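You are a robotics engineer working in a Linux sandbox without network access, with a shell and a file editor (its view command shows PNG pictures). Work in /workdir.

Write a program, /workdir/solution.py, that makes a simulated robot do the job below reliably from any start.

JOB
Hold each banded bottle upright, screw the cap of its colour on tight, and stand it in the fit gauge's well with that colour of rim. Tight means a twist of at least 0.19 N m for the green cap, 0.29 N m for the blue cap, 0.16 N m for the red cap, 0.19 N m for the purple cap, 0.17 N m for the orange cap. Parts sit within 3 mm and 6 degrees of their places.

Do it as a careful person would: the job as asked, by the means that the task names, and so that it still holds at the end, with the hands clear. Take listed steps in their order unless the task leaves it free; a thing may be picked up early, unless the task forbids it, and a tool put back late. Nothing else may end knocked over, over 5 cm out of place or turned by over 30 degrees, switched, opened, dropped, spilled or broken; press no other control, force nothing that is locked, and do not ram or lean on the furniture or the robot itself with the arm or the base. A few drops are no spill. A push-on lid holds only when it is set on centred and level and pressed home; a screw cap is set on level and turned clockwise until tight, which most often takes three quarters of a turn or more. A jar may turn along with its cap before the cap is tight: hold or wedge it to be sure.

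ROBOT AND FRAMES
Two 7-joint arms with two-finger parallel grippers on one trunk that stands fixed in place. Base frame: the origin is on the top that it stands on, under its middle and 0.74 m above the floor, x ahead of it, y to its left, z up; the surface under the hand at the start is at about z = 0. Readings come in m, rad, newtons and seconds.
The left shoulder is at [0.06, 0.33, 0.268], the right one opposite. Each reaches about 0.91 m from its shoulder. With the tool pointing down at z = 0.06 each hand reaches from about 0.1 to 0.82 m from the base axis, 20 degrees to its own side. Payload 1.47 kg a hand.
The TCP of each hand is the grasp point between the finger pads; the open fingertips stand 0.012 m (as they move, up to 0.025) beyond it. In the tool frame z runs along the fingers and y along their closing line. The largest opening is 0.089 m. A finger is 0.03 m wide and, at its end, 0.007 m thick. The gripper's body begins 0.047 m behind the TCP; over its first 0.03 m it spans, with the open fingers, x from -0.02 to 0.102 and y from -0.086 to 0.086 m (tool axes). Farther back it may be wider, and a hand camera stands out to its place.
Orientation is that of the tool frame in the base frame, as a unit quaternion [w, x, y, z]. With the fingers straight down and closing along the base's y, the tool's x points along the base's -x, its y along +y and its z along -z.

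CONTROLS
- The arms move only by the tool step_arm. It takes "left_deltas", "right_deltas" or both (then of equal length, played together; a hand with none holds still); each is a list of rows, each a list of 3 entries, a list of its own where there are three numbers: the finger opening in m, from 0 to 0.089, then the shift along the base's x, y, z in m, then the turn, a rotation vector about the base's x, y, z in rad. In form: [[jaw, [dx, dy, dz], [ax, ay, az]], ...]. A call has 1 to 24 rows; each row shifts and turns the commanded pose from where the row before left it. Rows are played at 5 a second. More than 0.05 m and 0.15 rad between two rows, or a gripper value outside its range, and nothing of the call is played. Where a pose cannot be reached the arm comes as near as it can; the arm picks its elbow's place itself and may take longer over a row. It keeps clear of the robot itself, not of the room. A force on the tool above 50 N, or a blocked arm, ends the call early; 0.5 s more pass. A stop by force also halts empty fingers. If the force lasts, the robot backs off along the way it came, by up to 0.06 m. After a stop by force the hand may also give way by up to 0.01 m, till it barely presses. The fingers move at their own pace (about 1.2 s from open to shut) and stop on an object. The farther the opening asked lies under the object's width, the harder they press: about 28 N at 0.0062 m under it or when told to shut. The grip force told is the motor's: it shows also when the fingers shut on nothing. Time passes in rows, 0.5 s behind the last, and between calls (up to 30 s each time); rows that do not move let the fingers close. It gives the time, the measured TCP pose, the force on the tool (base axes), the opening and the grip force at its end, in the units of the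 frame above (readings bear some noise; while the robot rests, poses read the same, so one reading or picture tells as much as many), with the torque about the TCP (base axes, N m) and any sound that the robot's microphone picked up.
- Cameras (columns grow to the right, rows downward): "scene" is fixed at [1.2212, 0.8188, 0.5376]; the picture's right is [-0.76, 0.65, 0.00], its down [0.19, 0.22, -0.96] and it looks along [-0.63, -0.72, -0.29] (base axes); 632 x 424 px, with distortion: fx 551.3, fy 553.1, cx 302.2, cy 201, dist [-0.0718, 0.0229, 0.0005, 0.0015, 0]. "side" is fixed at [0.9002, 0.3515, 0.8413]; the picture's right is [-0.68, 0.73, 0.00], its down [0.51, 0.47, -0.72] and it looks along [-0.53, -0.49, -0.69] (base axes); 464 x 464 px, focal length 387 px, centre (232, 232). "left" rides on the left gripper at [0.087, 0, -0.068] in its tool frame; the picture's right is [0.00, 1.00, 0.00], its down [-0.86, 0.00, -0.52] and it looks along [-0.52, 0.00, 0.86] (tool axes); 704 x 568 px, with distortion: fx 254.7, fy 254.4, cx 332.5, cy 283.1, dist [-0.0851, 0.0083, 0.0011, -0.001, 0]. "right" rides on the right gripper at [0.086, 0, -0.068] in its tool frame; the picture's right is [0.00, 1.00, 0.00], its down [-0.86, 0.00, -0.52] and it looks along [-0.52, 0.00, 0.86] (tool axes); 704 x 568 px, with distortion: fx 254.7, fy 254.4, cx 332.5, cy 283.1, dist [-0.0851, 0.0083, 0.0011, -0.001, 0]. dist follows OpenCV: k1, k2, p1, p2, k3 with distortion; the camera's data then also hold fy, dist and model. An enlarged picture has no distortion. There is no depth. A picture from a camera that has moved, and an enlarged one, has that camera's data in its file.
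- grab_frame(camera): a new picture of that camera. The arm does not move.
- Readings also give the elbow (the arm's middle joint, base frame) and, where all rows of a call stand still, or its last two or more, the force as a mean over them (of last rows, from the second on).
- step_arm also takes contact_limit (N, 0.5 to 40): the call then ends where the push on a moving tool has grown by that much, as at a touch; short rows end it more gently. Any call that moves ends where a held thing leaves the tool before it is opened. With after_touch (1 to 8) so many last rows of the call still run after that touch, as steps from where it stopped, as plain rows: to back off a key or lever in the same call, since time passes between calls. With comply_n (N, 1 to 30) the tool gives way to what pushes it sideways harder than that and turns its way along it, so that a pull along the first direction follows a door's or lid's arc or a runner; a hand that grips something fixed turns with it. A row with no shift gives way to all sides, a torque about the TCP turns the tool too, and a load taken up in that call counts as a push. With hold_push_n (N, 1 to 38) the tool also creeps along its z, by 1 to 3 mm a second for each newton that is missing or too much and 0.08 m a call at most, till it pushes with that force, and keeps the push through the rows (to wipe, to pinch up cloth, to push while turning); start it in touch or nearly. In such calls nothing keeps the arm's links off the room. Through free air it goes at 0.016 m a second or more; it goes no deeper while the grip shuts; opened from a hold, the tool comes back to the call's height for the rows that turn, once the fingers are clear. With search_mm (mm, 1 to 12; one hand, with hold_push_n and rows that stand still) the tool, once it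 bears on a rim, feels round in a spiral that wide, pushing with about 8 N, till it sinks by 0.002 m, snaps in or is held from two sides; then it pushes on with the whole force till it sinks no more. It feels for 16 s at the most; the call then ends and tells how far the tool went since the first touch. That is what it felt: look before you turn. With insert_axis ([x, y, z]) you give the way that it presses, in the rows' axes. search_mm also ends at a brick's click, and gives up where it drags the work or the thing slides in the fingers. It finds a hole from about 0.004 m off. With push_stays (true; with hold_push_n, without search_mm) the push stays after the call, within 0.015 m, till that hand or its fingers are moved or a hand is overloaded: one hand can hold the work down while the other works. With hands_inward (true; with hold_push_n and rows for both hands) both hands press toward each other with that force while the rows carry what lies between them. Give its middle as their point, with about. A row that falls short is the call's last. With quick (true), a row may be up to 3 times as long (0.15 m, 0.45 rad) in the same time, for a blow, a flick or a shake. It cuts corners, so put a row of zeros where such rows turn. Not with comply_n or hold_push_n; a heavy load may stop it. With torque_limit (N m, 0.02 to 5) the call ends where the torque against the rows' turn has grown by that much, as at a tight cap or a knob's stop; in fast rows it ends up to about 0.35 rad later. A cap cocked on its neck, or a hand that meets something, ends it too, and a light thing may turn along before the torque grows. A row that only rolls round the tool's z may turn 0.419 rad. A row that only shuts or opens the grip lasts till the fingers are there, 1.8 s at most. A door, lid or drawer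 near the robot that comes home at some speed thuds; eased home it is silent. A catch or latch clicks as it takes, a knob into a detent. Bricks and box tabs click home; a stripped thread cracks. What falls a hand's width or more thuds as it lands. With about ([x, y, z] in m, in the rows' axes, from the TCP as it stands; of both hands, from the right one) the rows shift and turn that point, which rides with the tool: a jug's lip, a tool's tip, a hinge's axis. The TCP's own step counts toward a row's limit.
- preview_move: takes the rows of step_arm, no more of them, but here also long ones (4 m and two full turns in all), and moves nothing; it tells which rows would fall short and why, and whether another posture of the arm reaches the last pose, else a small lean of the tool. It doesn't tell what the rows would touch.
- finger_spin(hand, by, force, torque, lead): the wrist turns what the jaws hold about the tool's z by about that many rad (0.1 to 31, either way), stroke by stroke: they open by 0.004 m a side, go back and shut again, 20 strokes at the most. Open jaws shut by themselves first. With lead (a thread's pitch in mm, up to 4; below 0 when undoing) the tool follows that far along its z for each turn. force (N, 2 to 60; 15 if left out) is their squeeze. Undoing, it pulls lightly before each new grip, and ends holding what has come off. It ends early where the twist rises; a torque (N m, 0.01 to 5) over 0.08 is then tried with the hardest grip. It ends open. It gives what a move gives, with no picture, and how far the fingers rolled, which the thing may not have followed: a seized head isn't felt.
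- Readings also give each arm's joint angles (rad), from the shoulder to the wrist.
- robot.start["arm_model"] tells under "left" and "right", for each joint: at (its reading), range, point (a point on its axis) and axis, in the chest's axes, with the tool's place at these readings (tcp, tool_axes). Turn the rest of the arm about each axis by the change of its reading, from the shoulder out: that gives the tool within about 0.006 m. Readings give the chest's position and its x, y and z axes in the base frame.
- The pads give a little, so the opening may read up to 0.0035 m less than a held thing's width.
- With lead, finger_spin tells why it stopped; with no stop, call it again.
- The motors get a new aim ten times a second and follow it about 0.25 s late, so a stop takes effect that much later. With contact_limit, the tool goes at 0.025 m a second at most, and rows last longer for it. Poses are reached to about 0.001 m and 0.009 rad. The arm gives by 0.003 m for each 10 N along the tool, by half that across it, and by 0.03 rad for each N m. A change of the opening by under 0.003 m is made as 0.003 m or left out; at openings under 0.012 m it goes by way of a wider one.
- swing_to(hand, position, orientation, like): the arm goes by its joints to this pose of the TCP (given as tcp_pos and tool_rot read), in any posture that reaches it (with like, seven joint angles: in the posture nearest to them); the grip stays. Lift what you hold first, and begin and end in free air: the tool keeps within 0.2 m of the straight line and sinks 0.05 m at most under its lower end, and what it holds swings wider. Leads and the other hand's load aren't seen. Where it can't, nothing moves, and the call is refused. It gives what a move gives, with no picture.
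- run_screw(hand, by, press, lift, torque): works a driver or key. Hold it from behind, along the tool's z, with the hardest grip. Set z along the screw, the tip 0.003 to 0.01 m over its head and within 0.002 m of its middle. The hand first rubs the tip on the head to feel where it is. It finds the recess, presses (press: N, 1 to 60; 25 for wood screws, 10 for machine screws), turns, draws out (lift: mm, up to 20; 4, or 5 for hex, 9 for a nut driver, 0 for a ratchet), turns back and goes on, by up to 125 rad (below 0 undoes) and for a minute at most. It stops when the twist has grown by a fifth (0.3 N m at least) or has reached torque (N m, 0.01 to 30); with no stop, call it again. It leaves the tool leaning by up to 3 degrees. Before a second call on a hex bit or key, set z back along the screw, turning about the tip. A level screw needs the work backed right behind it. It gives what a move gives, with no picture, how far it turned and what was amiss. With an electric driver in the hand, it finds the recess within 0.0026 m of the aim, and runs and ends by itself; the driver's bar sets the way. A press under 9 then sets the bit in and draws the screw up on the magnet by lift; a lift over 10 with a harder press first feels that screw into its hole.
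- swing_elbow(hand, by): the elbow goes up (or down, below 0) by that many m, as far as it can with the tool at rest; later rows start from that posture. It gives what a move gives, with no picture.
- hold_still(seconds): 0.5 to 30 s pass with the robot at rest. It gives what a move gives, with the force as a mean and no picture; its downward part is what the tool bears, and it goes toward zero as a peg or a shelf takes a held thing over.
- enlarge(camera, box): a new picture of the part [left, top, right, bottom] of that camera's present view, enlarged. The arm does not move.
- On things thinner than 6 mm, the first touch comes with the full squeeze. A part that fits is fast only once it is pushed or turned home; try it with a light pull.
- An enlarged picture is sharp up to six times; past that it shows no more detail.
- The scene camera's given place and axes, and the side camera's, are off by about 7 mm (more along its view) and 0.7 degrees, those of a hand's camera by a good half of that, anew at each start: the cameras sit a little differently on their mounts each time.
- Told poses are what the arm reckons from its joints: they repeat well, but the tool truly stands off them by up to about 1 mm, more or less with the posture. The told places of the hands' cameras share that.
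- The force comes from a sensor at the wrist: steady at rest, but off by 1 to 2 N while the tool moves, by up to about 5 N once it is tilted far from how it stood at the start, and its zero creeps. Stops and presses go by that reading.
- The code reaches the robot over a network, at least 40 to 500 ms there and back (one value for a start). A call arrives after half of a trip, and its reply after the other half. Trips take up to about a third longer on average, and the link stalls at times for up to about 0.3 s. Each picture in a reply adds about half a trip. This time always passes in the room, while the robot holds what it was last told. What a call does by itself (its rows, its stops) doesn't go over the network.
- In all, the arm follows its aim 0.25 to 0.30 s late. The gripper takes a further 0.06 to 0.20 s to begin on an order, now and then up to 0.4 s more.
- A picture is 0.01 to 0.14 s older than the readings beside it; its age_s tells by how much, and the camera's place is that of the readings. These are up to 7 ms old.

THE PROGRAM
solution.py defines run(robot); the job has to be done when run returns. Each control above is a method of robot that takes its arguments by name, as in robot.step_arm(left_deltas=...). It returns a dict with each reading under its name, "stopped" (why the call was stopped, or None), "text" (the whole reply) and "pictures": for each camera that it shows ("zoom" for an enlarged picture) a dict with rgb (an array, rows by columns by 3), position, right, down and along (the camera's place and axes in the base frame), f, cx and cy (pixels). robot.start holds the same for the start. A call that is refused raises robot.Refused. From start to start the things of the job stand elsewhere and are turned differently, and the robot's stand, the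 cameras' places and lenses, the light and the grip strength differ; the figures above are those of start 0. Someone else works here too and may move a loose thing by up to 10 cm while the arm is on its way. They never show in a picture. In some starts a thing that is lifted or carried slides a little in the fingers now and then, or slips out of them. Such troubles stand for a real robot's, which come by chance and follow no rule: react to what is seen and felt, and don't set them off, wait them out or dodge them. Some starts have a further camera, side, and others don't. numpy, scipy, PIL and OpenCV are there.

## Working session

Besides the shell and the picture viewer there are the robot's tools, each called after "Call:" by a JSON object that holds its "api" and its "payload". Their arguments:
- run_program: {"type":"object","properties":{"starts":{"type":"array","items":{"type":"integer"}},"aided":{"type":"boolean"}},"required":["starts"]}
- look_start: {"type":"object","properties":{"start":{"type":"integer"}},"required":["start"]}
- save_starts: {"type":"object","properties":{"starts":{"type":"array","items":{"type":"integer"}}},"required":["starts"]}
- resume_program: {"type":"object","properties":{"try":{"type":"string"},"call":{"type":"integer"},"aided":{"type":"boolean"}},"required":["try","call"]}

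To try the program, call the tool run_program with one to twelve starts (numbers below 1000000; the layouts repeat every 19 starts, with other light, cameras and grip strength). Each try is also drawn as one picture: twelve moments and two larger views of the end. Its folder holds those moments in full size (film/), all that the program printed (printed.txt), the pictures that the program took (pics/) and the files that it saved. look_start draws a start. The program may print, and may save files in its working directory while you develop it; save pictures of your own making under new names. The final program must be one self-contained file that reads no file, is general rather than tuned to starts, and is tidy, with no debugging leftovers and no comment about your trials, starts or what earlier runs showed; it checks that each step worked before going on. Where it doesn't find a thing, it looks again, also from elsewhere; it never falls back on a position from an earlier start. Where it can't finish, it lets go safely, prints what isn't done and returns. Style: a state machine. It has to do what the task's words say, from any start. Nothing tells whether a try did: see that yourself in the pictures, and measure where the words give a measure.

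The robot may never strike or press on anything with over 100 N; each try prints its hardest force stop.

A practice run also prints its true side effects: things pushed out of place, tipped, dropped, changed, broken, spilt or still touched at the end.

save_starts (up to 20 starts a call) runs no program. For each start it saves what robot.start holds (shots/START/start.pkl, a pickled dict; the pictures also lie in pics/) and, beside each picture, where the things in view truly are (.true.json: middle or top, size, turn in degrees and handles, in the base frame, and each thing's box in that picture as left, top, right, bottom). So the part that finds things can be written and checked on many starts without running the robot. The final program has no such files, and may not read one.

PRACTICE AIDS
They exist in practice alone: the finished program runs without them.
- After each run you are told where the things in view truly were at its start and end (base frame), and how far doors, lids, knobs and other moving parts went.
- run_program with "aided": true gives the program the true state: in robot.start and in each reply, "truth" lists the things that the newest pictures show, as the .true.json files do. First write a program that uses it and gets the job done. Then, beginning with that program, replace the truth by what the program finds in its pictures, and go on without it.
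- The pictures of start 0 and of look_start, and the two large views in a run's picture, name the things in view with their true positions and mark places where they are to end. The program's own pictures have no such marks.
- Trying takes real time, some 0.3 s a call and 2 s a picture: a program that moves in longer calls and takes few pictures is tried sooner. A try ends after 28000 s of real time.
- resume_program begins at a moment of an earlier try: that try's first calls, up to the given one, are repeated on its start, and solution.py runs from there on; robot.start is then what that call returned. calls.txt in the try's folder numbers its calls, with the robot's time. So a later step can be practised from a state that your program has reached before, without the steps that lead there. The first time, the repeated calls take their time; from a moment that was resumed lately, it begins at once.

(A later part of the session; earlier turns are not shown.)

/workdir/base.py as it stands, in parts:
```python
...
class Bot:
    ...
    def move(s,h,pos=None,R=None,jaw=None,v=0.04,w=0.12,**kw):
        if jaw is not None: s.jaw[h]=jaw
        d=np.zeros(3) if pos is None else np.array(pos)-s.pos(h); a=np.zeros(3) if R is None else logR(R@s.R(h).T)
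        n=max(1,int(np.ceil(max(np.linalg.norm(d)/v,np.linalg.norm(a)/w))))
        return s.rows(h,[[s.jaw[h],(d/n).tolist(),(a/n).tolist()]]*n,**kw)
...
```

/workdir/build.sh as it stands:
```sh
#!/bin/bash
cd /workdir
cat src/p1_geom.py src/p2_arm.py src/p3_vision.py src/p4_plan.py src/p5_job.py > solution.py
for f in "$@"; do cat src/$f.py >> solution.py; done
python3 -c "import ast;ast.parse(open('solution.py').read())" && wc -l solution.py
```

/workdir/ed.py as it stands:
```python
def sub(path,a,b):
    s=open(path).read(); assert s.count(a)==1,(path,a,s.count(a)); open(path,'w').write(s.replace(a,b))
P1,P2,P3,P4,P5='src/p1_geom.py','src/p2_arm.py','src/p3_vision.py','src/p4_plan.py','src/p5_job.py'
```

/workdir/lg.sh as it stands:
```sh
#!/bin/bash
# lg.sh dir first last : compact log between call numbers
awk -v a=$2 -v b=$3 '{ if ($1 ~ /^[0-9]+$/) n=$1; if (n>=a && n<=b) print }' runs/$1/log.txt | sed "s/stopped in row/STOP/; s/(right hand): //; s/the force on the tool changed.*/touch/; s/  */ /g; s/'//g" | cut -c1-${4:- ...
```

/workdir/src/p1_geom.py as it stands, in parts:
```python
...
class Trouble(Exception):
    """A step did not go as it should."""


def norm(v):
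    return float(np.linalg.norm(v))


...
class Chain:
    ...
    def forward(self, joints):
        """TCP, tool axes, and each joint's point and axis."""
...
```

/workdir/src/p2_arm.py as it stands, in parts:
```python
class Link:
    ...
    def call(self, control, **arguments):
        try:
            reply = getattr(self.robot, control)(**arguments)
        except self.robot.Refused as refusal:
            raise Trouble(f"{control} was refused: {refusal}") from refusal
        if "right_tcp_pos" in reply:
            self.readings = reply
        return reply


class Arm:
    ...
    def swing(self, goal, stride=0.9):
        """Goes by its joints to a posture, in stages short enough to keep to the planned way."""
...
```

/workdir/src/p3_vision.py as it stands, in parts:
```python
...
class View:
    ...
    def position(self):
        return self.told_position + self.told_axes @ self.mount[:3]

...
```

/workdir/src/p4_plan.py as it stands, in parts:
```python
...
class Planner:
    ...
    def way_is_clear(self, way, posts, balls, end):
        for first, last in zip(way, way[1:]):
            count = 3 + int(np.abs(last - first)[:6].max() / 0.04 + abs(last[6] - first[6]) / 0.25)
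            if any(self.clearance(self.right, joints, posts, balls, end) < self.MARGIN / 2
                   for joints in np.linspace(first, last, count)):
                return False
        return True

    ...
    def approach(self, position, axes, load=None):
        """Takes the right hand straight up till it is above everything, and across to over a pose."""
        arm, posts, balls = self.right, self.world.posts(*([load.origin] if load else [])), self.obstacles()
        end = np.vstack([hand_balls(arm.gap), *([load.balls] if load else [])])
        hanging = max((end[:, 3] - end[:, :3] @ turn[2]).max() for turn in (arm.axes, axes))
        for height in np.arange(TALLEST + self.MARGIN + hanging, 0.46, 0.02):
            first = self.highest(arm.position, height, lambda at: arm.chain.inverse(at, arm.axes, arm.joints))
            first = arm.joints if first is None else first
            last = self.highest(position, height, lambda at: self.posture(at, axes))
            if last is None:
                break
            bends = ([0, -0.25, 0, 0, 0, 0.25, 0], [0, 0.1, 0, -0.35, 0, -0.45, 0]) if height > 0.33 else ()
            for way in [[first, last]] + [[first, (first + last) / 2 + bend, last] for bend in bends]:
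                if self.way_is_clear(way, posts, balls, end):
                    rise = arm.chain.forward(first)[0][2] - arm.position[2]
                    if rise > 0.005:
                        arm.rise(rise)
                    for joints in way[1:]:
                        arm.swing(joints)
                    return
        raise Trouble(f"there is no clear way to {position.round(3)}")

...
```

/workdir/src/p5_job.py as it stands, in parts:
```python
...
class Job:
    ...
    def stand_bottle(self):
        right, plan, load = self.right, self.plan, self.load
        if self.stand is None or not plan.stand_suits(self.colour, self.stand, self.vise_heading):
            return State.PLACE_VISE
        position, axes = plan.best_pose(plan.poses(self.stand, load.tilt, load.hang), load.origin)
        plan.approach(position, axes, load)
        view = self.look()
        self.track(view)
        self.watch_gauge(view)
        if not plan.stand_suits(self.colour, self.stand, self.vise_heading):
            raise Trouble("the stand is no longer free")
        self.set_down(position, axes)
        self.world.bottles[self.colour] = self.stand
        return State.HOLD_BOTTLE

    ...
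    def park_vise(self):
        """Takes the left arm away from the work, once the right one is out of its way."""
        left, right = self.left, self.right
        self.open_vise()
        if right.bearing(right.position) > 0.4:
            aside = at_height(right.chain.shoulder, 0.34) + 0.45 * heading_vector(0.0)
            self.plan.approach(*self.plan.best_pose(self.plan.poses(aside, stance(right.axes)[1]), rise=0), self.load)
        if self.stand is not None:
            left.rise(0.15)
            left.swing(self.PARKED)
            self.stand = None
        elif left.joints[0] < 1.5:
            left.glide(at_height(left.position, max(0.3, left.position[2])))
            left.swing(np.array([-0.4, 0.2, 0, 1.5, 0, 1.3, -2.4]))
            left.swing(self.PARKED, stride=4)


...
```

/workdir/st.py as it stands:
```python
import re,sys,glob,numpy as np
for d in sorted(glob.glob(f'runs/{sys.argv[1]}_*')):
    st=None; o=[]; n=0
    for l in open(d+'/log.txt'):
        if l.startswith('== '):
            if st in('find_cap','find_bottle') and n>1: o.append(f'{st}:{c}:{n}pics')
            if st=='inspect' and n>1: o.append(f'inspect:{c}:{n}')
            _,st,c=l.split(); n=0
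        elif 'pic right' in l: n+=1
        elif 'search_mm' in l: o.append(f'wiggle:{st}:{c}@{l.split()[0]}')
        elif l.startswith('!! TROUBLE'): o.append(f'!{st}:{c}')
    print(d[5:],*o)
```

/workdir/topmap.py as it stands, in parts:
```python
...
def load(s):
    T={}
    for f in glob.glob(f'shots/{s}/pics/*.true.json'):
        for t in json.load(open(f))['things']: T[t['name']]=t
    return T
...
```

```bash
cd /workdir && cat > j0.py <<'EOF'
import pickle,glob,numpy as np
np.set_printoptions(precision=2,suppress=True,linewidth=220,floatmode='fixed',sign=' ')
S=sorted((int(f.split('/')[1]) for f in glob.glob('shots/*/start.pkl')),key=lambda s:(s%19,s))
for s in S:
    d=pickle.load(open(f'shots/{s}/start.pkl','rb'))
    print(f'{s%19:2d} {s:6d}',np.array(d['left_joint angles']),np.array(d['left_tcp_pos']),np.array(d['right_joint angles']),np.array(d['right_tcp_pos']))
EOF
python3 j0.py
```

```text
 0      0 [ 0.16  0.33  0.51  1.48 -0.16  1.38 -2.46] [ 0.53  0.02  0.30] [ 1.41 -0.80 -0.95  2.15 -0.62  1.54 -2.48] [ 0.43 -0.30  0.30]
 0     19 [ 0.34  0.10  0.31  1.93 -0.03  1.12 -2.48] [ 0.46  0.04  0.23] [-1.16 -0.47  0.74  2.06  0.31  1.45  2.62] [ 0.43 -0.42  0.33]
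 0    209 [ 0.12  0.24  0.42  1.41 -0.10  1.51 -2.60] [ 0.54  0.08  0.35] [ 1.31 -1.01 -0.66  2.19 -0.56  1.81 -2.37] [ 0.34 -0.31  0.36]
 1      1 [ 0.43  0.09  0.23  1.77 -0.02  1.28 -2.48] [ 0.46  0.02  0.28] [-1.25 -0.31  0.79  1.95  0.22  1.42  2.62] [ 0.46 -0.46  0.34]
 1     20 [ 0.35  0.29  0.36  1.61 -0.10  1.27 -2.42] [ 0.50 -0.01  0.26] [ 1.29 -1.00 -0.78  2.19 -0.64  1.74 -2.47] [ 0.38 -0.34  0.33]
 1    210 [ 0.20  0.33  0.48  1.42 -0.15  1.43 -2.47] [ 0.53  0.02  0.31] [ 1.24 -0.84 -0.94  2.29 -0.65  1.46 -2.56] [ 0.42 -0.34  0.26]
 2      2 [ 0.09  0.40  0.58  1.44 -0.22  1.37 -2.46] [ 0.55  0.03  0.28] [ 1.32 -0.99 -0.97  2.29 -0.77  1.56 -2.49] [ 0.41 -0.35  0.26]
 2     21 [ 0.47  0.13  0.21  1.83 -0.03  1.18 -2.45] [ 0.46  0.01  0.25] [ 1.29 -0.91 -0.85  2.18 -0.63  1.65 -2.51] [ 0.40 -0.34  0.32]
 2    211 [ 0.50  0.20  0.25  1.69 -0.05  1.25 -2.39] [ 0.46 -0.02  0.26] [-0.92 -0.78  0.53  2.21  0.36  1.63  2.63] [ 0.35 -0.35  0.35]
 2 700000 [ 0.24  0.26  0.43  1.57 -0.11  1.35 -2.46] [ 0.51  0.02  0.29] [-1.10 -0.36  0.59  2.20  0.21  1.26  2.54] [ 0.42 -0.49  0.28]
 3      3 [ 0.54  0.17  0.18  1.63 -0.03  1.35 -2.42] [ 0.46 -0.01  0.30] [ 1.27 -1.01 -0.64  2.20 -0.55  1.81 -2.39] [ 0.34 -0.32  0.36]
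 3     22 [ 0.39  0.08  0.24  1.95 -0.02  1.11 -2.51] [ 0.46  0.04  0.23] [-0.93 -0.79  0.52  2.25  0.36  1.61  2.60] [ 0.35 -0.36  0.34]
 3    212 [ 0.58 -0.15  0.12  1.89  0.02  1.40 -2.44] [ 0.39  0.04  0.34] [-1.11 -0.27  0.03  2.05  0.01  1.36  2.06] [ 0.25 -0.68  0.32]
 3 700001 [ 0.43  0.11  0.24  1.73 -0.03  1.31 -2.46] [ 0.46  0.02  0.29] [-1.17 -0.25  0.88  2.13  0.21  1.18  2.75] [ 0.48 -0.42  0.25]
 4      4 [ 0.43  0.11  0.24  1.76 -0.03  1.28 -2.46] [ 0.46  0.02  0.28] [-0.92 -0.64  0.59  2.32  0.35  1.39  2.66] [ 0.39 -0.38  0.29]
 4     23 [ 0.69  0.27  0.08  1.64 -0.02  1.24 -2.36] [ 0.46 -0.05  0.25] [-1.13 -0.33  0.59  2.20  0.19  1.23  2.51] [ 0.41 -0.51  0.27]
 4    213 [ 0.41  0.27  0.32  1.43 -0.09  1.45 -2.41] [ 0.49 -0.01  0.33] [-0.82 -0.80  0.43  2.26  0.30  1.63  2.64] [ 0.33 -0.36  0.35]
 4 700002 [ 0.56  0.20  0.16  1.71 -0.03  1.23 -2.40] [ 0.46 -0.02  0.26] [-1.11 -0.47  0.50  2.09  0.22  1.48  2.47] [ 0.38 -0.49  0.34]
 5      5 [ 0.52  0.18  0.20  1.69 -0.04  1.27 -2.41] [ 0.46 -0.01  0.27] [-1.20 -0.43  0.74  2.24  0.30  1.24  2.53] [ 0.42 -0.46  0.26]
 5     24 [ 0.23  0.36  0.43  1.46 -0.15  1.36 -2.48] [ 0.54  0.02  0.28] [-0.98 -0.61  0.51  2.27  0.29  1.42  2.55] [ 0.37 -0.43  0.31]
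 5    100 [ 0.47  0.11  0.21  1.57 -0.02  1.46 -2.47] [ 0.46  0.02  0.35] [-1.11 -0.42  0.48  2.15  0.19  1.37  2.44] [ 0.38 -0.51  0.31]
 5    214 [ 0.47  0.14  0.23  1.73 -0.03  1.28 -2.44] [ 0.46  0.00  0.28] [-1.19 -0.21  0.78  1.89  0.15  1.40  2.69] [ 0.47 -0.47  0.33]
 6      6 [ 0.29  0.27  0.39  1.67 -0.11  1.23 -2.44] [ 0.50  0.01  0.25] [-1.01 -0.26 -0.03  2.17 -0.01  1.23  2.10] [ 0.26 -0.68  0.28]
 6    101 [ 0.65 -0.23  0.01  2.11  0.00  1.26 -2.48] [ 0.38  0.08  0.29] [-1.10 -0.45  0.73  2.17  0.30  1.33  2.65] [ 0.44 -0.41  0.29]
 6    215 [ 0.26  0.37  0.43  1.45 -0.15  1.36 -2.44] [ 0.54  0.00  0.28] [-0.92 -0.81  0.53  2.27  0.37  1.60  2.62] [ 0.35 -0.35  0.34]
 7      7 [ 0.19  0.20  0.45  1.68 -0.09  1.28 -2.48] [ 0.50  0.03  0.28] [-1.29 -0.30  0.78  2.10  0.22  1.26  2.54] [ 0.44 -0.50  0.28]
 7    102 [ 0.41  0.07  0.22  1.89 -0.02  1.18 -2.51] [ 0.46  0.04  0.25] [-1.06 -0.46  0.78  2.29  0.34  1.21  2.68] [ 0.43 -0.39  0.25]
 7    216 [ 0.45  0.04  0.17  1.66 -0.01  1.44 -2.52] [ 0.46  0.05  0.34] [-1.01 -0.46  0.73  2.17  0.31  1.32  2.73] [ 0.44 -0.38  0.29]
 7   7474 [ 1.52 -0.25 -0.73  1.90 -0.16  1.42 -2.30] [ 0.39  0.06  0.34] [-1.19 -0.46  0.74  2.16  0.31  1.34  2.56] [ 0.43 -0.44  0.29]
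 8      8 [ 0.43  0.03  0.16  1.95 -0.01  1.16 -2.54] [ 0.46  0.06  0.25] [-1.08 -0.34  0.77  2.11  0.24  1.29  2.73] [ 0.46 -0.41  0.29]
 8    103 [ 0.43  0.14  0.27  1.66 -0.04  1.35 -2.44] [ 0.46  0.00  0.30] [ 1.33 -1.00 -0.67  2.18 -0.56  1.81 -2.36] [ 0.35 -0.31  0.36]
 8    217 [ 0.45  0.33  0.29  1.49 -0.09  1.34 -2.39] [ 0.50 -0.03  0.28] [ 1.36 -0.73 -1.15  2.10 -0.66  1.43 -2.71] [ 0.47 -0.38  0.27]
 9      9 [ 0.24  0.19  0.43  1.48 -0.08  1.48 -2.48] [ 0.49  0.03  0.35] [ 1.29 -0.95 -0.80  2.17 -0.63  1.71 -2.49] [ 0.39 -0.34  0.33]
 9    218 [ 0.67 -0.13  0.05  1.90  0.01  1.37 -2.42] [ 0.39  0.03  0.33] [ 1.45 -0.74 -0.93  2.06 -0.57  1.58 -2.48] [ 0.44 -0.28  0.33]
10     10 [ 0.27  0.37  0.44  1.51 -0.16  1.29 -2.42] [ 0.53 -0.00  0.26] [-0.94 -0.70  0.32  2.51  0.21  1.31  2.39] [ 0.31 -0.48  0.26]
10    200 [ 0.59  0.29  0.21  1.68 -0.07  1.18 -2.33] [ 0.46 -0.06  0.23] [-0.98 -0.34  0.54  1.97  0.17  1.47  2.66] [ 0.43 -0.46  0.35]
11     11 [ 0.59  0.31  0.21  1.66 -0.07  1.19 -2.32] [ 0.46 -0.06  0.23] [-1.23 -0.37  0.76  2.19  0.27  1.24  2.55] [ 0.43 -0.47  0.27]
11    201 [ 0.52  0.17  0.20  1.62 -0.03  1.36 -2.41] [ 0.46 -0.01  0.30] [-1.06 -0.48  0.53  2.23  0.24  1.34  2.51] [ 0.39 -0.47  0.30]
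11  50000 [ 0.77  0.31  0.03  1.57 -0.01  1.26 -2.35] [ 0.46 -0.07  0.25] [-1.19 -0.35  0.73  2.21  0.25  1.21  2.56] [ 0.43 -0.47  0.26]
12     12 [ 0.47  0.17  0.26  1.47 -0.04  1.50 -2.42] [ 0.46 -0.00  0.36] [-1.10 -0.42  0.45  2.06  0.18  1.47  2.44] [ 0.38 -0.52  0.35]
12    202 [ 0.50  0.20  0.25  1.64 -0.05  1.31 -2.39] [ 0.46 -0.02  0.28] [-1.25 -0.39  0.75  2.25  0.28  1.20  2.49] [ 0.42 -0.48  0.25]
12   1000 [ 0.58  0.28  0.20  1.70 -0.06  1.18 -2.34] [ 0.46 -0.05  0.23] [-1.13 -0.37  0.63  2.24  0.23  1.21  2.52] [ 0.42 -0.49  0.26]
12  50001 [ 0.70  0.31  0.10  1.58 -0.03  1.26 -2.33] [ 0.46 -0.07  0.25] [-0.96 -0.93  0.42  2.57  0.34  1.47  2.41] [ 0.29 -0.41  0.27]
13     13 [ 0.59  0.29  0.21  1.68 -0.07  1.18 -2.33] [ 0.46 -0.06  0.23] [-1.27 -0.39  0.77  2.17  0.28  1.27  2.52] [ 0.43 -0.48  0.28]
13    203 [ 0.65  0.22  0.10  1.51 -0.02  1.41 -2.39] [ 0.46 -0.03  0.32] [-0.95 -0.61  0.33  2.18  0.18  1.54  2.46] [ 0.34 -0.47  0.36]
13   1001 [ 0.59  0.19  0.14  1.54 -0.03  1.41 -2.41] [ 0.46 -0.02  0.32] [-1.24 -0.40  0.70  2.10  0.26  1.37  2.51] [ 0.42 -0.48  0.31]
13  50002 [ 0.72  0.31  0.07  1.64 -0.02  1.19 -2.34] [ 0.46 -0.07  0.23] [-0.98 -0.42  0.53  2.03  0.21  1.49  2.63] [ 0.42 -0.44  0.35]
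14     14 [ 0.62 -0.17  0.08  1.93  0.01  1.38 -2.45] [ 0.39  0.05  0.33] [ 1.06 -0.79 -0.61  2.25 -0.42  1.58 -2.54] [ 0.36 -0.29  0.33]
14    204 [ 0.66 -0.12  0.06  2.02  0.01  1.24 -2.42] [ 0.39  0.04  0.28] [ 1.08 -0.73 -0.61  2.21 -0.39  1.56 -2.54] [ 0.37 -0.28  0.34]
14   1002 [ 0.72 -0.14 -0.01  2.00  0.00  1.28 -2.42] [ 0.39  0.04  0.29] [ 1.31 -0.81 -1.07  2.17 -0.69  1.47 -2.65] [ 0.45 -0.37  0.27]
15     15 [ 0.49  0.19  0.25  1.70 -0.05  1.26 -2.40] [ 0.46 -0.02  0.27] [-1.34 -0.27  0.19  2.13  0.05  1.27  1.97] [ 0.23 -0.69  0.29]
15    205 [ 0.56  0.16  0.15  1.65 -0.03  1.33 -2.43] [ 0.46 -0.01  0.30] [-1.24 -0.41  0.69  2.18  0.27  1.29  2.48] [ 0.41 -0.49  0.29]
15   1003 [ 0.48  0.17  0.23  1.49 -0.04  1.50 -2.42] [ 0.46 -0.00  0.35] [ 1.38 -0.79 -1.05  2.03 -0.67  1.58 -2.65] [ 0.46 -0.37  0.31]
16     16 [ 0.67 -0.11  0.07  1.93  0.01  1.32 -2.41] [ 0.39  0.03  0.31] [-0.92 -0.72  0.55  2.23  0.35  1.56  2.65] [ 0.37 -0.36  0.34]
16    206 [ 0.42  0.11  0.25  1.83 -0.03  1.20 -2.46] [ 0.46  0.02  0.25] [-1.26 -0.39  0.76  2.21  0.28  1.23  2.51] [ 0.43 -0.48  0.26]
17     17 [ 0.74 -0.16 -0.03  1.92 -0.01  1.38 -2.43] [ 0.39  0.05  0.33] [ 1.30 -0.95 -0.95  2.23 -0.73  1.58 -2.55] [ 0.42 -0.36  0.28]
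17    207 [ 0.48  0.16  0.23  1.79 -0.04  1.20 -2.42] [ 0.46 -0.00  0.25] [-0.98 -0.55  0.51  2.14  0.26  1.49  2.58] [ 0.39 -0.43  0.34]
18     18 [ 0.34  0.30  0.34  1.46 -0.10  1.40 -2.46] [ 0.52  0.01  0.30] [ 1.04 -0.83 -0.61  2.29 -0.43  1.58 -2.54] [ 0.35 -0.30  0.32]
18    208 [ 0.47  0.19  0.28  1.50 -0.05  1.46 -2.40] [ 0.46 -0.01  0.34] [-1.03 -0.49  0.74  2.30  0.34  1.23  2.67] [ 0.43 -0.39  0.25]
```

```bash
cd /workdir && python3 - <<'EOF'
from ed import *
sub(P5,'''        elif left.joints[0] < 1.5:
''','''        elif norm(left.position - left.chain.forward(self.PARKED)[0]) > 0.03:
''')
sub(P5,'''        right, plan, load = self.right, self.plan, self.load
        if self.stand is None''','''        plan, load = self.plan, self.load
        if self.stand is None''')
EOF
./lg.sh 019_start2004 78 112 140 | cut -c1-120; python3 st.py 019 | grep -v 7474; sed -n 60,200p mc.py
```

```text
 78 [171] step_ r [0.333 0.085 0.1448] [ 0.2 -0.6 0.5] Tz 0.0 gap 0.0536 j7 1.78 
 79 [172] step_ r [0.331 0.0844 0.1446] [ 0.2 -0.4 0.5] Tz 0.0 gap 0.0536 j7 1.78 
 80 [173] step_ r [0.3313 0.0847 0.1447] [ 0.4 -0.2 0.5] Tz 0.0 gap 0.0347 j7 1.78 
 81 [174] step_ r [0.3313 0.0846 0.1446] [ 0.1 -0.3 0.4] Tz 0.0 gap 0.0536 j7 1.78 
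 belief [0.3316 0.0841 0.138 ] truth None
== find_cap blue
 82 [176] step_ r [0.3309 0.0839 0.2244] [ 0.2 -0.5 0.2] Tz 0.0 gap 0.0536 j7 1.78 
!! TROUBLE swing_to was refused: it found no way there; nothing moved
 83 pic scene
 84 pic right
 85 pic left
!! None
!! None
 belief [0.1071 0.2073 0.004 ] truth None
== recover blue
 86 [178] step_ r [0.331 0.0843 0.2246] [ 0.2 -0.7 0.3] Tz -0.01 gap 0.0536 j7 1.78 
== feel_neck blue
 87 [180] swing r [0.334 0.084 0.224] [ 0.5 -0.3 0.1] Tz 0.0 gap 0.0536 j7 0.21 
 88 [183] step_ r [0.3342 0.084 0.1804] [ 0.3 -0.4 0.2] Tz 0.0 gap 0.0536 j7 0.22 {contact_limit: 8} 
 89 [184] step_ r [0.334 0.0839 0.1803] [ 0.2 -0.4 0.5] Tz 0.0 gap 0.0536 j7 0.23 
 90 [187] step_ r [0.3339 0.0842 0.144 ] [-0.1 -0.3 0.3] Tz 0.0 gap 0.0536 j7 0.23 {contact_limit: 4} 
 91 [188] step_ r [0.3339 0.0844 0.1452] [ 0.2 -0.4 0.3] Tz 0.0 gap 0.0536 j7 0.23 
 92 [190] step_ r [0.3335 0.0843 0.1452] [-0.8 1.5 0.2] Tz -0.02 gap 0.0347 j7 0.23 
 93 [191] step_ r [0.3336 0.0839 0.1451] [ 0.4 -0.4 0.3] Tz 0.0 gap 0.0536 j7 0.23 
 94 [192] step_ r [0.3336 0.0836 0.2233] [ 0.2 -0.3 -0.1] Tz 0.0 gap 0.0536 j7 0.21 
 95 [195] swing r [0.3325 0.0858 0.2239] [ 0.3 -0.2 0.2] Tz 0.01 gap 0.0536 j7 1.78 
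 96 [197] step_ r [0.3331 0.0848 0.181 ] [ 0.3 -0.3 0.5] Tz 0.01 gap 0.0536 j7 1.80 {contact_limit: 8} 
 97 [198] step_ r [0.3325 0.0857 0.1795] [ 0.4 -0.4 0.1] Tz 0.01 gap 0.0536 j7 1.79 
 98 [202] step_ r [0.3326 0.0849 0.1441] [ 0.3 -0.6 0.6] Tz 0.01 gap 0.0536 j7 1.80 {contact_limit: 4} 
 99 [202] step_ r [0.3329 0.0862 0.1459] [ 0.3 -0.5 0.4] Tz 0.0 gap 0.0536 j7 1.79 
 100 [203] step_ r [0.3323 0.0847 0.1439] [ 0.2 -0.2 0.2] Tz 0.01 gap 0.0536 j7 1.81 
 101 [204] step_ r [0.3331 0.0852 0.1458] [ 0.2 -0.3 0.1] Tz 0.0 gap 0.0536 j7 1.80 
 102 [206] step_ r [0.3326 0.0847 0.1455] [-1.4 -1.7 0.7] Tz -0.01 gap 0.0347 j7 1.80 
 103 [207] step_ r [0.3327 0.0853 0.1456] [ 0.4 -0.2 0.2] Tz 0.0 gap 0.0536 j7 1.80 
 104 [208] step_ r [0.3315 0.0848 0.1455] [0.6 0. 0. ] Tz 0.0 gap 0.0536 j7 1.80 
 105 [209] step_ r [0.3314 0.0847 0.1455] [ 0.4 -0.2 0.4] Tz 0.0 gap 0.0347 j7 1.80 
 106 [210] step_ r [0.3314 0.0846 0.1454] [ 0.5 -0.1 0.1] Tz 0.0 gap 0.0536 j7 1.80 
 belief [0.3317 0.0843 0.138 ] truth None
== find_cap blue
 107 [212] step_ r [0.3317 0.0838 0.2437] [ 0.6 -0.4 0. ] Tz 0.0 gap 0.0536 j7 1.78 
 108 [217] swing r [0.1073 0.2076 0.2445] [ 0.6 -0.6 0.1] Tz 0.0 gap 0.0536 j7 -1.30 
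 109 [223] step_ r [0.1072 0.2069 0.0902] [ 0.6 -0.3 0.1] Tz 0.01 gap 0.0536 j7 -1.29 {contact_limit: 8} 
 110 pic right
 belief [0.1071 0.2066 0.004 ] truth None
== take_cap blue
 111 [225] step_ r [0.1073 0.207 0.0566] [ 0.1 -0.3 0.2] Tz 0.0 gap 0.0536 j7 -1.29 
 112 [228] step_ r [0.1067 0.2069 0.0313] [ 0.1 -0.3 0.4] Tz 0.0 gap 0.0536 j7 -1.28 {contact_limit: 4} 
019_start10707
019_start11818 wiggle:set_cap:orange@480
019_start12929 !find_cap:blue wiggle:set_cap:purple@204
019_start2004 !find_cap:blue wiggle:set_cap:blue@119 wiggle:set_cap:green@316
019_start2017
019_start3030 !take_cap:purple find_cap:purple:3pics wiggle:set_cap:purple@226
019_start4141
019_start5252 wiggle:set_cap:orange@187
019_start6363 wiggle:set_cap:green@288
019_start8585
019_start9696
        if w.room is None: [s.look_down(at_height(np.mean(list(w.caps.values()),axis=0),.15),a) for a in(.6,-2)]
        [s.look_down(s.over_gauge(.23),a) for a in(-2.3,-.8,.8,2.3)]
        w.room=np.min([outside_box(TABLE_GRID,*r)-.003 for r in rects(s.T,['fit gauge'])]+[.352+TABLE_GRID@BACKWARD],axis=0)
        return State.CHOOSE
    def watch_gauge(s,v):
        s.event()
        if norm(s.wells['red']-s.world.wells['red'])>0: s.world.place_gauge(s.wells); raise Trouble('moved')
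        return {c:np.zeros(3) for c in KINDS}
    def find_bottle(s):
        s.event(); f=s.world.bottles[s.colour]=s.bottles[s.colour]; s.look_from(*s.plan.best_pose(s.plan.view_poses(s.colour,f,[]),rise=0)); return State.TAKE_BOTTLE
    def find_cap(s):
        s.event(); f=s.world.caps[s.colour]=s.caps[s.colour]; p,a=s.plan.best_pose(s.plan.cap_poses(f),f); s.look_from(p+.06*UP,a); s.tilts+='c' if abs(stance(a)[1])>.1 else ''; return State.TAKE_CAP
    def hold_bottle(s): s.bottles[s.colour]=s.stand; s.left.creep(*body_grip(s.stand,s.vise_heading)); s.left.set_jaws(0); return State.FEEL_NECK
    def feel_neck(s):
        s.mouth=s.stand+KINDS[s.colour].height*UP
        for h in(np.pi,np.pi/2): s.reach_down(s.mouth+.007*UP,tool_axes(s.vise_heading+h))
        return State.TAKE_BACK if s.colour in s.twists else State.FIND_CAP
    def screw(s): s.regrip(-.4); s.twists[s.colour]=1; return State.TAKE_BACK
    def stow(s): s.tilts+='w' if abs(s.load.tilt)>.1 else ''; return Job.stow(s)
    def place_vise(s): s.tilts+='V'; return Job.place_vise(s)
def trial(lay,kind=None,seed=0):
    st=load_start(lay); T=load_truth(lay)
    for k in range(lay+19,25,19): T={**load_truth(k),**T}
    rob=Fake(st); j=Sim(rob); j.T=T; g=T['fit gauge']; j.wells=wells_at(np.array(g['centre']),np.radians(g['yaw'])); j.n=0; j.note=''; j.tilts=''
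    j.caps={c:tfoot(T,c+' cap') for c in KINDS if c+' cap' in T}; j.bottles={c:tfoot(T,c+' banded bottle') for c in KINDS if c+' banded bottle' in T}
    for c in KINDS:
        if c not in j.caps or c not in j.bottles: j.given_up.add(c)
    rng=np.random.default_rng(seed*100+lay); j.move=(int(rng.integers(1,28)),kind,rng) if kind else None
    out=io.StringIO(); t=time.process_time()
    with contextlib.redirect_stdout(out): j.run()
    msgs=[l for l in out.getvalue().split('\n') if l and 'tightened' not in l and ': moved' not in l]
    return j,rob,msgs,time.process_time()-t
if __name__=='__main__':
    kind=None if sys.argv[1]=='none' else sys.argv[1]
    for seed in eval(sys.argv[3]) if len(sys.argv)>3 else [0]:
      for lay in eval(sys.argv[2]):
        j,rob,msgs,t=trial(lay,kind,seed)
        print(lay,seed,len(j.world.stowed),j.tilts,'back %.3f'%rob.back,'cpu %.0f'%t,j.note,'|'.join(m[:75] for m in list(dict.fromkeys(msgs))[:3]),f'({len(msgs)})' if msgs else '',flush=True)
```

```bash
cd /workdir && python3 - <<'EOF'
from ed import *
sub(P1,'''    """A step did not go as it should."""
''','''    """A step did not go as it should."""


class Refusal(Trouble):
    """The robot would not make a move."""
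''')
sub(P2,'''raise Trouble(f"{control} was refused''','''raise Refusal(f"{control} was refused''')
sub(P4,'''            for way in [[first, last]] + [[first, (first + last) / 2 + bend, last] for bend in bends]:
                if self.way_is_clear(way, posts, balls, end):
                    rise = arm.chain.forward(first)[0][2] - arm.position[2]
                    if rise > 0.005:
                        arm.rise(rise)
                    for joints in way[1:]:
                        arm.swing(joints)
                    return
''','''            ways = [[first, last]] + [[first, (first + last) / 2 + bend, last] for bend in bends]
            way = next((way for way in ways if self.way_is_clear(way, posts, balls, end)), None)
            if way is None:
                continue
            rise = arm.chain.forward(first)[0][2] - arm.position[2]
            if rise > 0.005:
                arm.rise(rise)
            with suppress(Refusal):     # a higher way is tried instead
                for joints in way[1:]:
                    arm.swing(joints)
                return
''')
EOF
./build.sh dev_log
```

```text
1480 solution.py
```

Call:
{"api": "save_starts", "payload": {"starts": [30000,30001,30002,30003,30004,30005,30006,30007,30008,30009,30010,30011,30012,30013,30014,30015,30016,30017,30018,30019]}}

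```text
shots/30000: start.pkl, pics/000_scene.true.json, pics/000_right.true.json, pics/000_left.true.json, pics/000_side.true.json
shots/30001: start.pkl, pics/000_scene.true.json, pics/000_right.true.json, pics/000_left.true.json, pics/000_side.true.json
shots/30002: start.pkl, pics/000_scene.true.json, pics/000_right.true.json, pics/000_left.true.json, pics/000_side.true.json
shots/30003: start.pkl, pics/000_scene.true.json, pics/000_right.true.json, pics/000_left.true.json, pics/000_side.true.json
shots/30004: start.pkl, pics/000_scene.true.json, pics/000_right.true.json, pics/000_left.true.json, pics/000_side.true.json
shots/30005: start.pkl, pics/000_scene.true.json, pics/000_right.true.json, pics/000_left.true.json, pics/000_side.true.json
shots/30006: start.pkl, pics/000_scene.true.json, pics/000_right.true.json, pics/000_left.true.json, pics/000_side.true.json
shots/30007: start.pkl, pics/000_scene.true.json, pics/000_right.true.json, pics/000_left.true.json, pics/000_side.true.json
shots/30008: start.pkl, pics/000_scene.true.json, pics/000_right.true.json, pics/000_left.true.json, pics/000_side.true.json
shots/30009: start.pkl, pics/000_scene.true.json, pics/000_right.true.json, pics/000_left.true.json, pics/000_side.true.json
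shots/30010: start.pkl, pics/000_scene.true.json, pics/000_right.true.json, pics/000_left.true.json, pics/000_side.true.json
shots/30011: start.pkl, pics/000_scene.true.json, pics/000_right.true.json, pics/000_left.true.json, pics/000_side.true.json
shots/30012: start.pkl, pics/000_scene.true.json, pics/000_right.true.json, pics/000_left.true.json, pics/000_side.true.json
shots/30013: start.pkl, pics/000_scene.true.json, pics/000_right.true.json, pics/000_left.true.json, pics/000_side.true.json
shots/30014: start.pkl, pics/000_scene.true.json, pics/000_right.true.json, pics/000_left.true.json, pics/000_side.true.json
shots/30015: start.pkl, pics/000_scene.true.json, pics/000_right.true.json, pics/000_left.true.json, pics/000_side.true.json
shots/30016: start.pkl, pics/000_scene.true.json, pics/000_right.true.json, pics/000_left.true.json, pics/000_side.true.json
shots/30017: start.pkl, pics/000_scene.true.json, pics/000_right.true.json, pics/000_left.true.json, pics/000_side.true.json
shots/30018: start.pkl, pics/000_scene.true.json, pics/000_right.true.json, pics/000_left.true.json, pics/000_side.true.json
shots/30019: start.pkl, pics/000_scene.true.json, pics/000_right.true.json, pics/000_left.true.json, pics/000_side.true.json
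```

Call:
{"api": "save_starts", "payload": {"starts": [30020,30021,30022,30023,30024,30025,30026,30027,30028,30029,30030,30031,30032,30033,30034,30035,30036,30037,30038,30039]}}

```text
shots/30020: start.pkl, pics/000_scene.true.json, pics/000_right.true.json, pics/000_left.true.json, pics/000_side.true.json
shots/30021: start.pkl, pics/000_scene.true.json, pics/000_right.true.json, pics/000_left.true.json, pics/000_side.true.json
shots/30022: start.pkl, pics/000_scene.true.json, pics/000_right.true.json, pics/000_left.true.json, pics/000_side.true.json
shots/30023: start.pkl, pics/000_scene.true.json, pics/000_right.true.json, pics/000_left.true.json, pics/000_side.true.json
shots/30024: start.pkl, pics/000_scene.true.json, pics/000_right.true.json, pics/000_left.true.json, pics/000_side.true.json
shots/30025: start.pkl, pics/000_scene.true.json, pics/000_right.true.json, pics/000_left.true.json, pics/000_side.true.json
shots/30026: start.pkl, pics/000_scene.true.json, pics/000_right.true.json, pics/000_left.true.json, pics/000_side.true.json
shots/30027: start.pkl, pics/000_scene.true.json, pics/000_right.true.json, pics/000_left.true.json, pics/000_side.true.json
shots/30028: start.pkl, pics/000_scene.true.json, pics/000_right.true.json, pics/000_left.true.json, pics/000_side.true.json
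shots/30029: start.pkl, pics/000_scene.true.json, pics/000_right.true.json, pics/000_left.true.json, pics/000_side.true.json
shots/30030: start.pkl, pics/000_scene.true.json, pics/000_right.true.json, pics/000_left.true.json, pics/000_side.true.json
shots/30031: start.pkl, pics/000_scene.true.json, pics/000_right.true.json, pics/000_left.true.json, pics/000_side.true.json
shots/30032: start.pkl, pics/000_scene.true.json, pics/000_right.true.json, pics/000_left.true.json, pics/000_side.true.json
shots/30033: start.pkl, pics/000_scene.true.json, pics/000_right.true.json, pics/000_left.true.json, pics/000_side.true.json
shots/30034: start.pkl, pics/000_scene.true.json, pics/000_right.true.json, pics/000_left.true.json, pics/000_side.true.json
shots/30035: start.pkl, pics/000_scene.true.json, pics/000_right.true.json, pics/000_left.true.json, pics/000_side.true.json
shots/30036: start.pkl, pics/000_scene.true.json, pics/000_right.true.json, pics/000_left.true.json, pics/000_side.true.json
shots/30037: start.pkl, pics/000_scene.true.json, pics/000_right.true.json, pics/000_left.true.json, pics/000_side.true.json
shots/30038: start.pkl, pics/000_scene.true.json, pics/000_right.true.json, pics/000_left.true.json, pics/000_side.true.json
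shots/30039: start.pkl, pics/000_scene.true.json, pics/000_right.true.json, pics/000_left.true.json, pics/000_side.true.json
```

Call:
{"api": "save_starts", "payload": {"starts": [30040,30041,30042,30043,30044,30045,30046,30047,30048,30049,30050,30051,30052,30053,30054,30055,30056,30057,30058,30059]}}

```text
shots/30040: start.pkl, pics/000_scene.true.json, pics/000_right.true.json, pics/000_left.true.json, pics/000_side.true.json
shots/30041: start.pkl, pics/000_scene.true.json, pics/000_right.true.json, pics/000_left.true.json, pics/000_side.true.json
shots/30042: start.pkl, pics/000_scene.true.json, pics/000_right.true.json, pics/000_left.true.json, pics/000_side.true.json
shots/30043: start.pkl, pics/000_scene.true.json, pics/000_right.true.json, pics/000_left.true.json, pics/000_side.true.json
shots/30044: start.pkl, pics/000_scene.true.json, pics/000_right.true.json, pics/000_left.true.json, pics/000_side.true.json
shots/30045: start.pkl, pics/000_scene.true.json, pics/000_right.true.json, pics/000_left.true.json, pics/000_side.true.json
shots/30046: start.pkl, pics/000_scene.true.json, pics/000_right.true.json, pics/000_left.true.json, pics/000_side.true.json
shots/30047: start.pkl, pics/000_scene.true.json, pics/000_right.true.json, pics/000_left.true.json, pics/000_side.true.json
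shots/30048: start.pkl, pics/000_scene.true.json, pics/000_right.true.json, pics/000_left.true.json, pics/000_side.true.json
shots/30049: start.pkl, pics/000_scene.true.json, pics/000_right.true.json, pics/000_left.true.json, pics/000_side.true.json
shots/30050: start.pkl, pics/000_scene.true.json, pics/000_right.true.json, pics/000_left.true.json, pics/000_side.true.json
shots/30051: start.pkl, pics/000_scene.true.json, pics/000_right.true.json, pics/000_left.true.json, pics/000_side.true.json
shots/30052: start.pkl, pics/000_scene.true.json, pics/000_right.true.json, pics/000_left.true.json, pics/000_side.true.json
shots/30053: start.pkl, pics/000_scene.true.json, pics/000_right.true.json, pics/000_left.true.json, pics/000_side.true.json
shots/30054: start.pkl, pics/000_scene.true.json, pics/000_right.true.json, pics/000_left.true.json, pics/000_side.true.json
shots/30055: start.pkl, pics/000_scene.true.json, pics/000_right.true.json, pics/000_left.true.json, pics/000_side.true.json
shots/30056: start.pkl, pics/000_scene.true.json, pics/000_right.true.json, pics/000_left.true.json, pics/000_side.true.json
shots/30057: start.pkl, pics/000_scene.true.json, pics/000_right.true.json, pics/000_left.true.json, pics/000_side.true.json
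shots/30058: start.pkl, pics/000_scene.true.json, pics/000_right.true.json, pics/000_left.true.json, pics/000_side.true.json
shots/30059: start.pkl, pics/000_scene.true.json, pics/000_right.true.json, pics/000_left.true.json, pics/000_side.true.json
```

```bash
cd /workdir && cat > j1.py <<'EOF'
import pickle,glob,numpy as np,cv2
from scipy.cluster.hierarchy import fcluster,linkage
np.set_printoptions(precision=2,suppress=True,linewidth=220,floatmode='fixed',sign=' ')
S=sorted(int(f.split('/')[1]) for f in glob.glob('shots/*/start.pkl'))
D=[]
for s in S:
    d=pickle.load(open(f'shots/{s}/start.pkl','rb')); im=d['pictures']['right']['rgb'][:300].astype(np.float32)
    g=im.mean(2); lap=cv2.Laplacian(g,cv2.CV_32F)
    D.append(dict(s=s,l=np.array(d['left_joint angles']),r=np.array(d['right_joint angles']),lp=np.array(d['left_tcp_pos']),rp=np.array(d['right_tcp_pos']),white=np.median(d['pictures']['right']['rgb'][-25:,300:400].reshape(-1,3),axis=0),mean=g.mean(),grain=np.median(np.abs(lap)),gap=(d['left_finger_gap'],d['right_finger_gap'])))
print(len(D))
for k in 'lr':
    X=np.array([d[k] for d in D]); c=fcluster(linkage(X,'single'),.45,'distance')
    for i in set(c): m=np.where(c==i)[0]; print(k,len(m),X[m].mean(0),[D[j]['s'] for j in m[:5]])
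    P=np.array([d[k+'p'] for d in D]); print(P.min(0),P.max(0))
for name,f in(('mean',lambda d:d['mean']),('grain',lambda d:d['grain']),('r/b',lambda d:d['white'][0]/d['white'][2]),('g/rb',lambda d:2*d['white'][1]/(d['white'][0]+d['white'][2]))):
    o=sorted(D,key=f); print(name,[(d['s'],round(float(f(d)),2)) for d in o[:3]+o[len(o)//2:len(o)//2+1]+o[-3:]])
EOF
python3 j1.py
```

```text
119
l 118 [ 0.49  0.13  0.22  1.71 -0.04  1.31 -2.43] [0, 1, 2, 3, 4]
l 1 [ 1.52 -0.25 -0.73  1.90 -0.16  1.42 -2.30] [7474]
[ 0.38 -0.08  0.23] [ 0.55  0.10  0.36]
r 36 [ 1.25 -0.86 -0.83  2.21 -0.58  1.59 -2.52] [0, 2, 3, 9, 14]
r 78 [-1.08 -0.46  0.61  2.16  0.25  1.38  2.57] [1, 4, 5, 7, 8]
r 5 [-1.05 -0.27 -0.02  2.11 -0.01  1.30  2.07] [6, 15, 212, 30004, 30045]
[ 0.23 -0.69  0.25] [ 0.49 -0.26  0.36]
mean [(30046, 86.23), (208, 87.74), (201, 92.09), (213, 120.37), (30047, 156.89), (200, 157.74), (30001, 168.53)]
grain [(30011, 1.33), (100, 1.33), (205, 1.67), (50002, 2.67), (700000, 5.0), (30014, 5.0), (20, 5.0)]
r/b [(30026, 1.1), (204, 1.1), (2, 1.13), (200, 1.35), (30006, 1.57), (30003, 1.57), (30019, 1.61)]
g/rb [(30006, 0.97), (14, 0.97), (217, 0.98), (30007, 1.0), (210, 1.03), (8, 1.04), (30045, 1.04)]
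```

```bash
cd /workdir && ls && cat build.sh && wc -l src/*.py solution.py
```

```text
base.py
build.sh
ds.py
e1.py
e2.py
e3.py
e4.py
ed.py
j0.py
j1.py
lg.sh
lib.py
mc.py
mont.py
mounts.pkl
o1.py
o2.py
o3.py
o4.py
o5.py
old
pics
runs
shots
sl.py
solution.py
src
st.py
start0
survey.py
t1.py
t2.py
t3.py
t4.py
t5.py
t6.py
t7.py
t8.py
t9.py
topmap.py
v
v1.py
v2.py
v3.py
v4.py
v5.py
v6.py
w1.py
w10.pkl
w10.py
w11.pkl
w11.py
w12.py
w13.py
w2.py
w3.py
w4.py
w5.py
w6.py
w7.py
w8.py
w9.py
#!/bin/bash
cd /workdir
cat src/p1_geom.py src/p2_arm.py src/p3_vision.py src/p4_plan.py src/p5_job.py > solution.py
for f in "$@"; do cat src/$f.py >> solution.py; done
python3 -c "import ast;ast.parse(open('solution.py').read())" && wc -l solution.py
    36 src/dev_fault.py
   112 src/dev_job1.py
    35 src/dev_log.py
    16 src/dev_t1.py
    21 src/dev_t2.py
    17 src/dev_t3.py
   193 src/p1_geom.py
   107 src/p2_arm.py
   312 src/p3_vision.py
   272 src/p4_plan.py
   561 src/p5_job.py
  1480 solution.py
  3162 total
```

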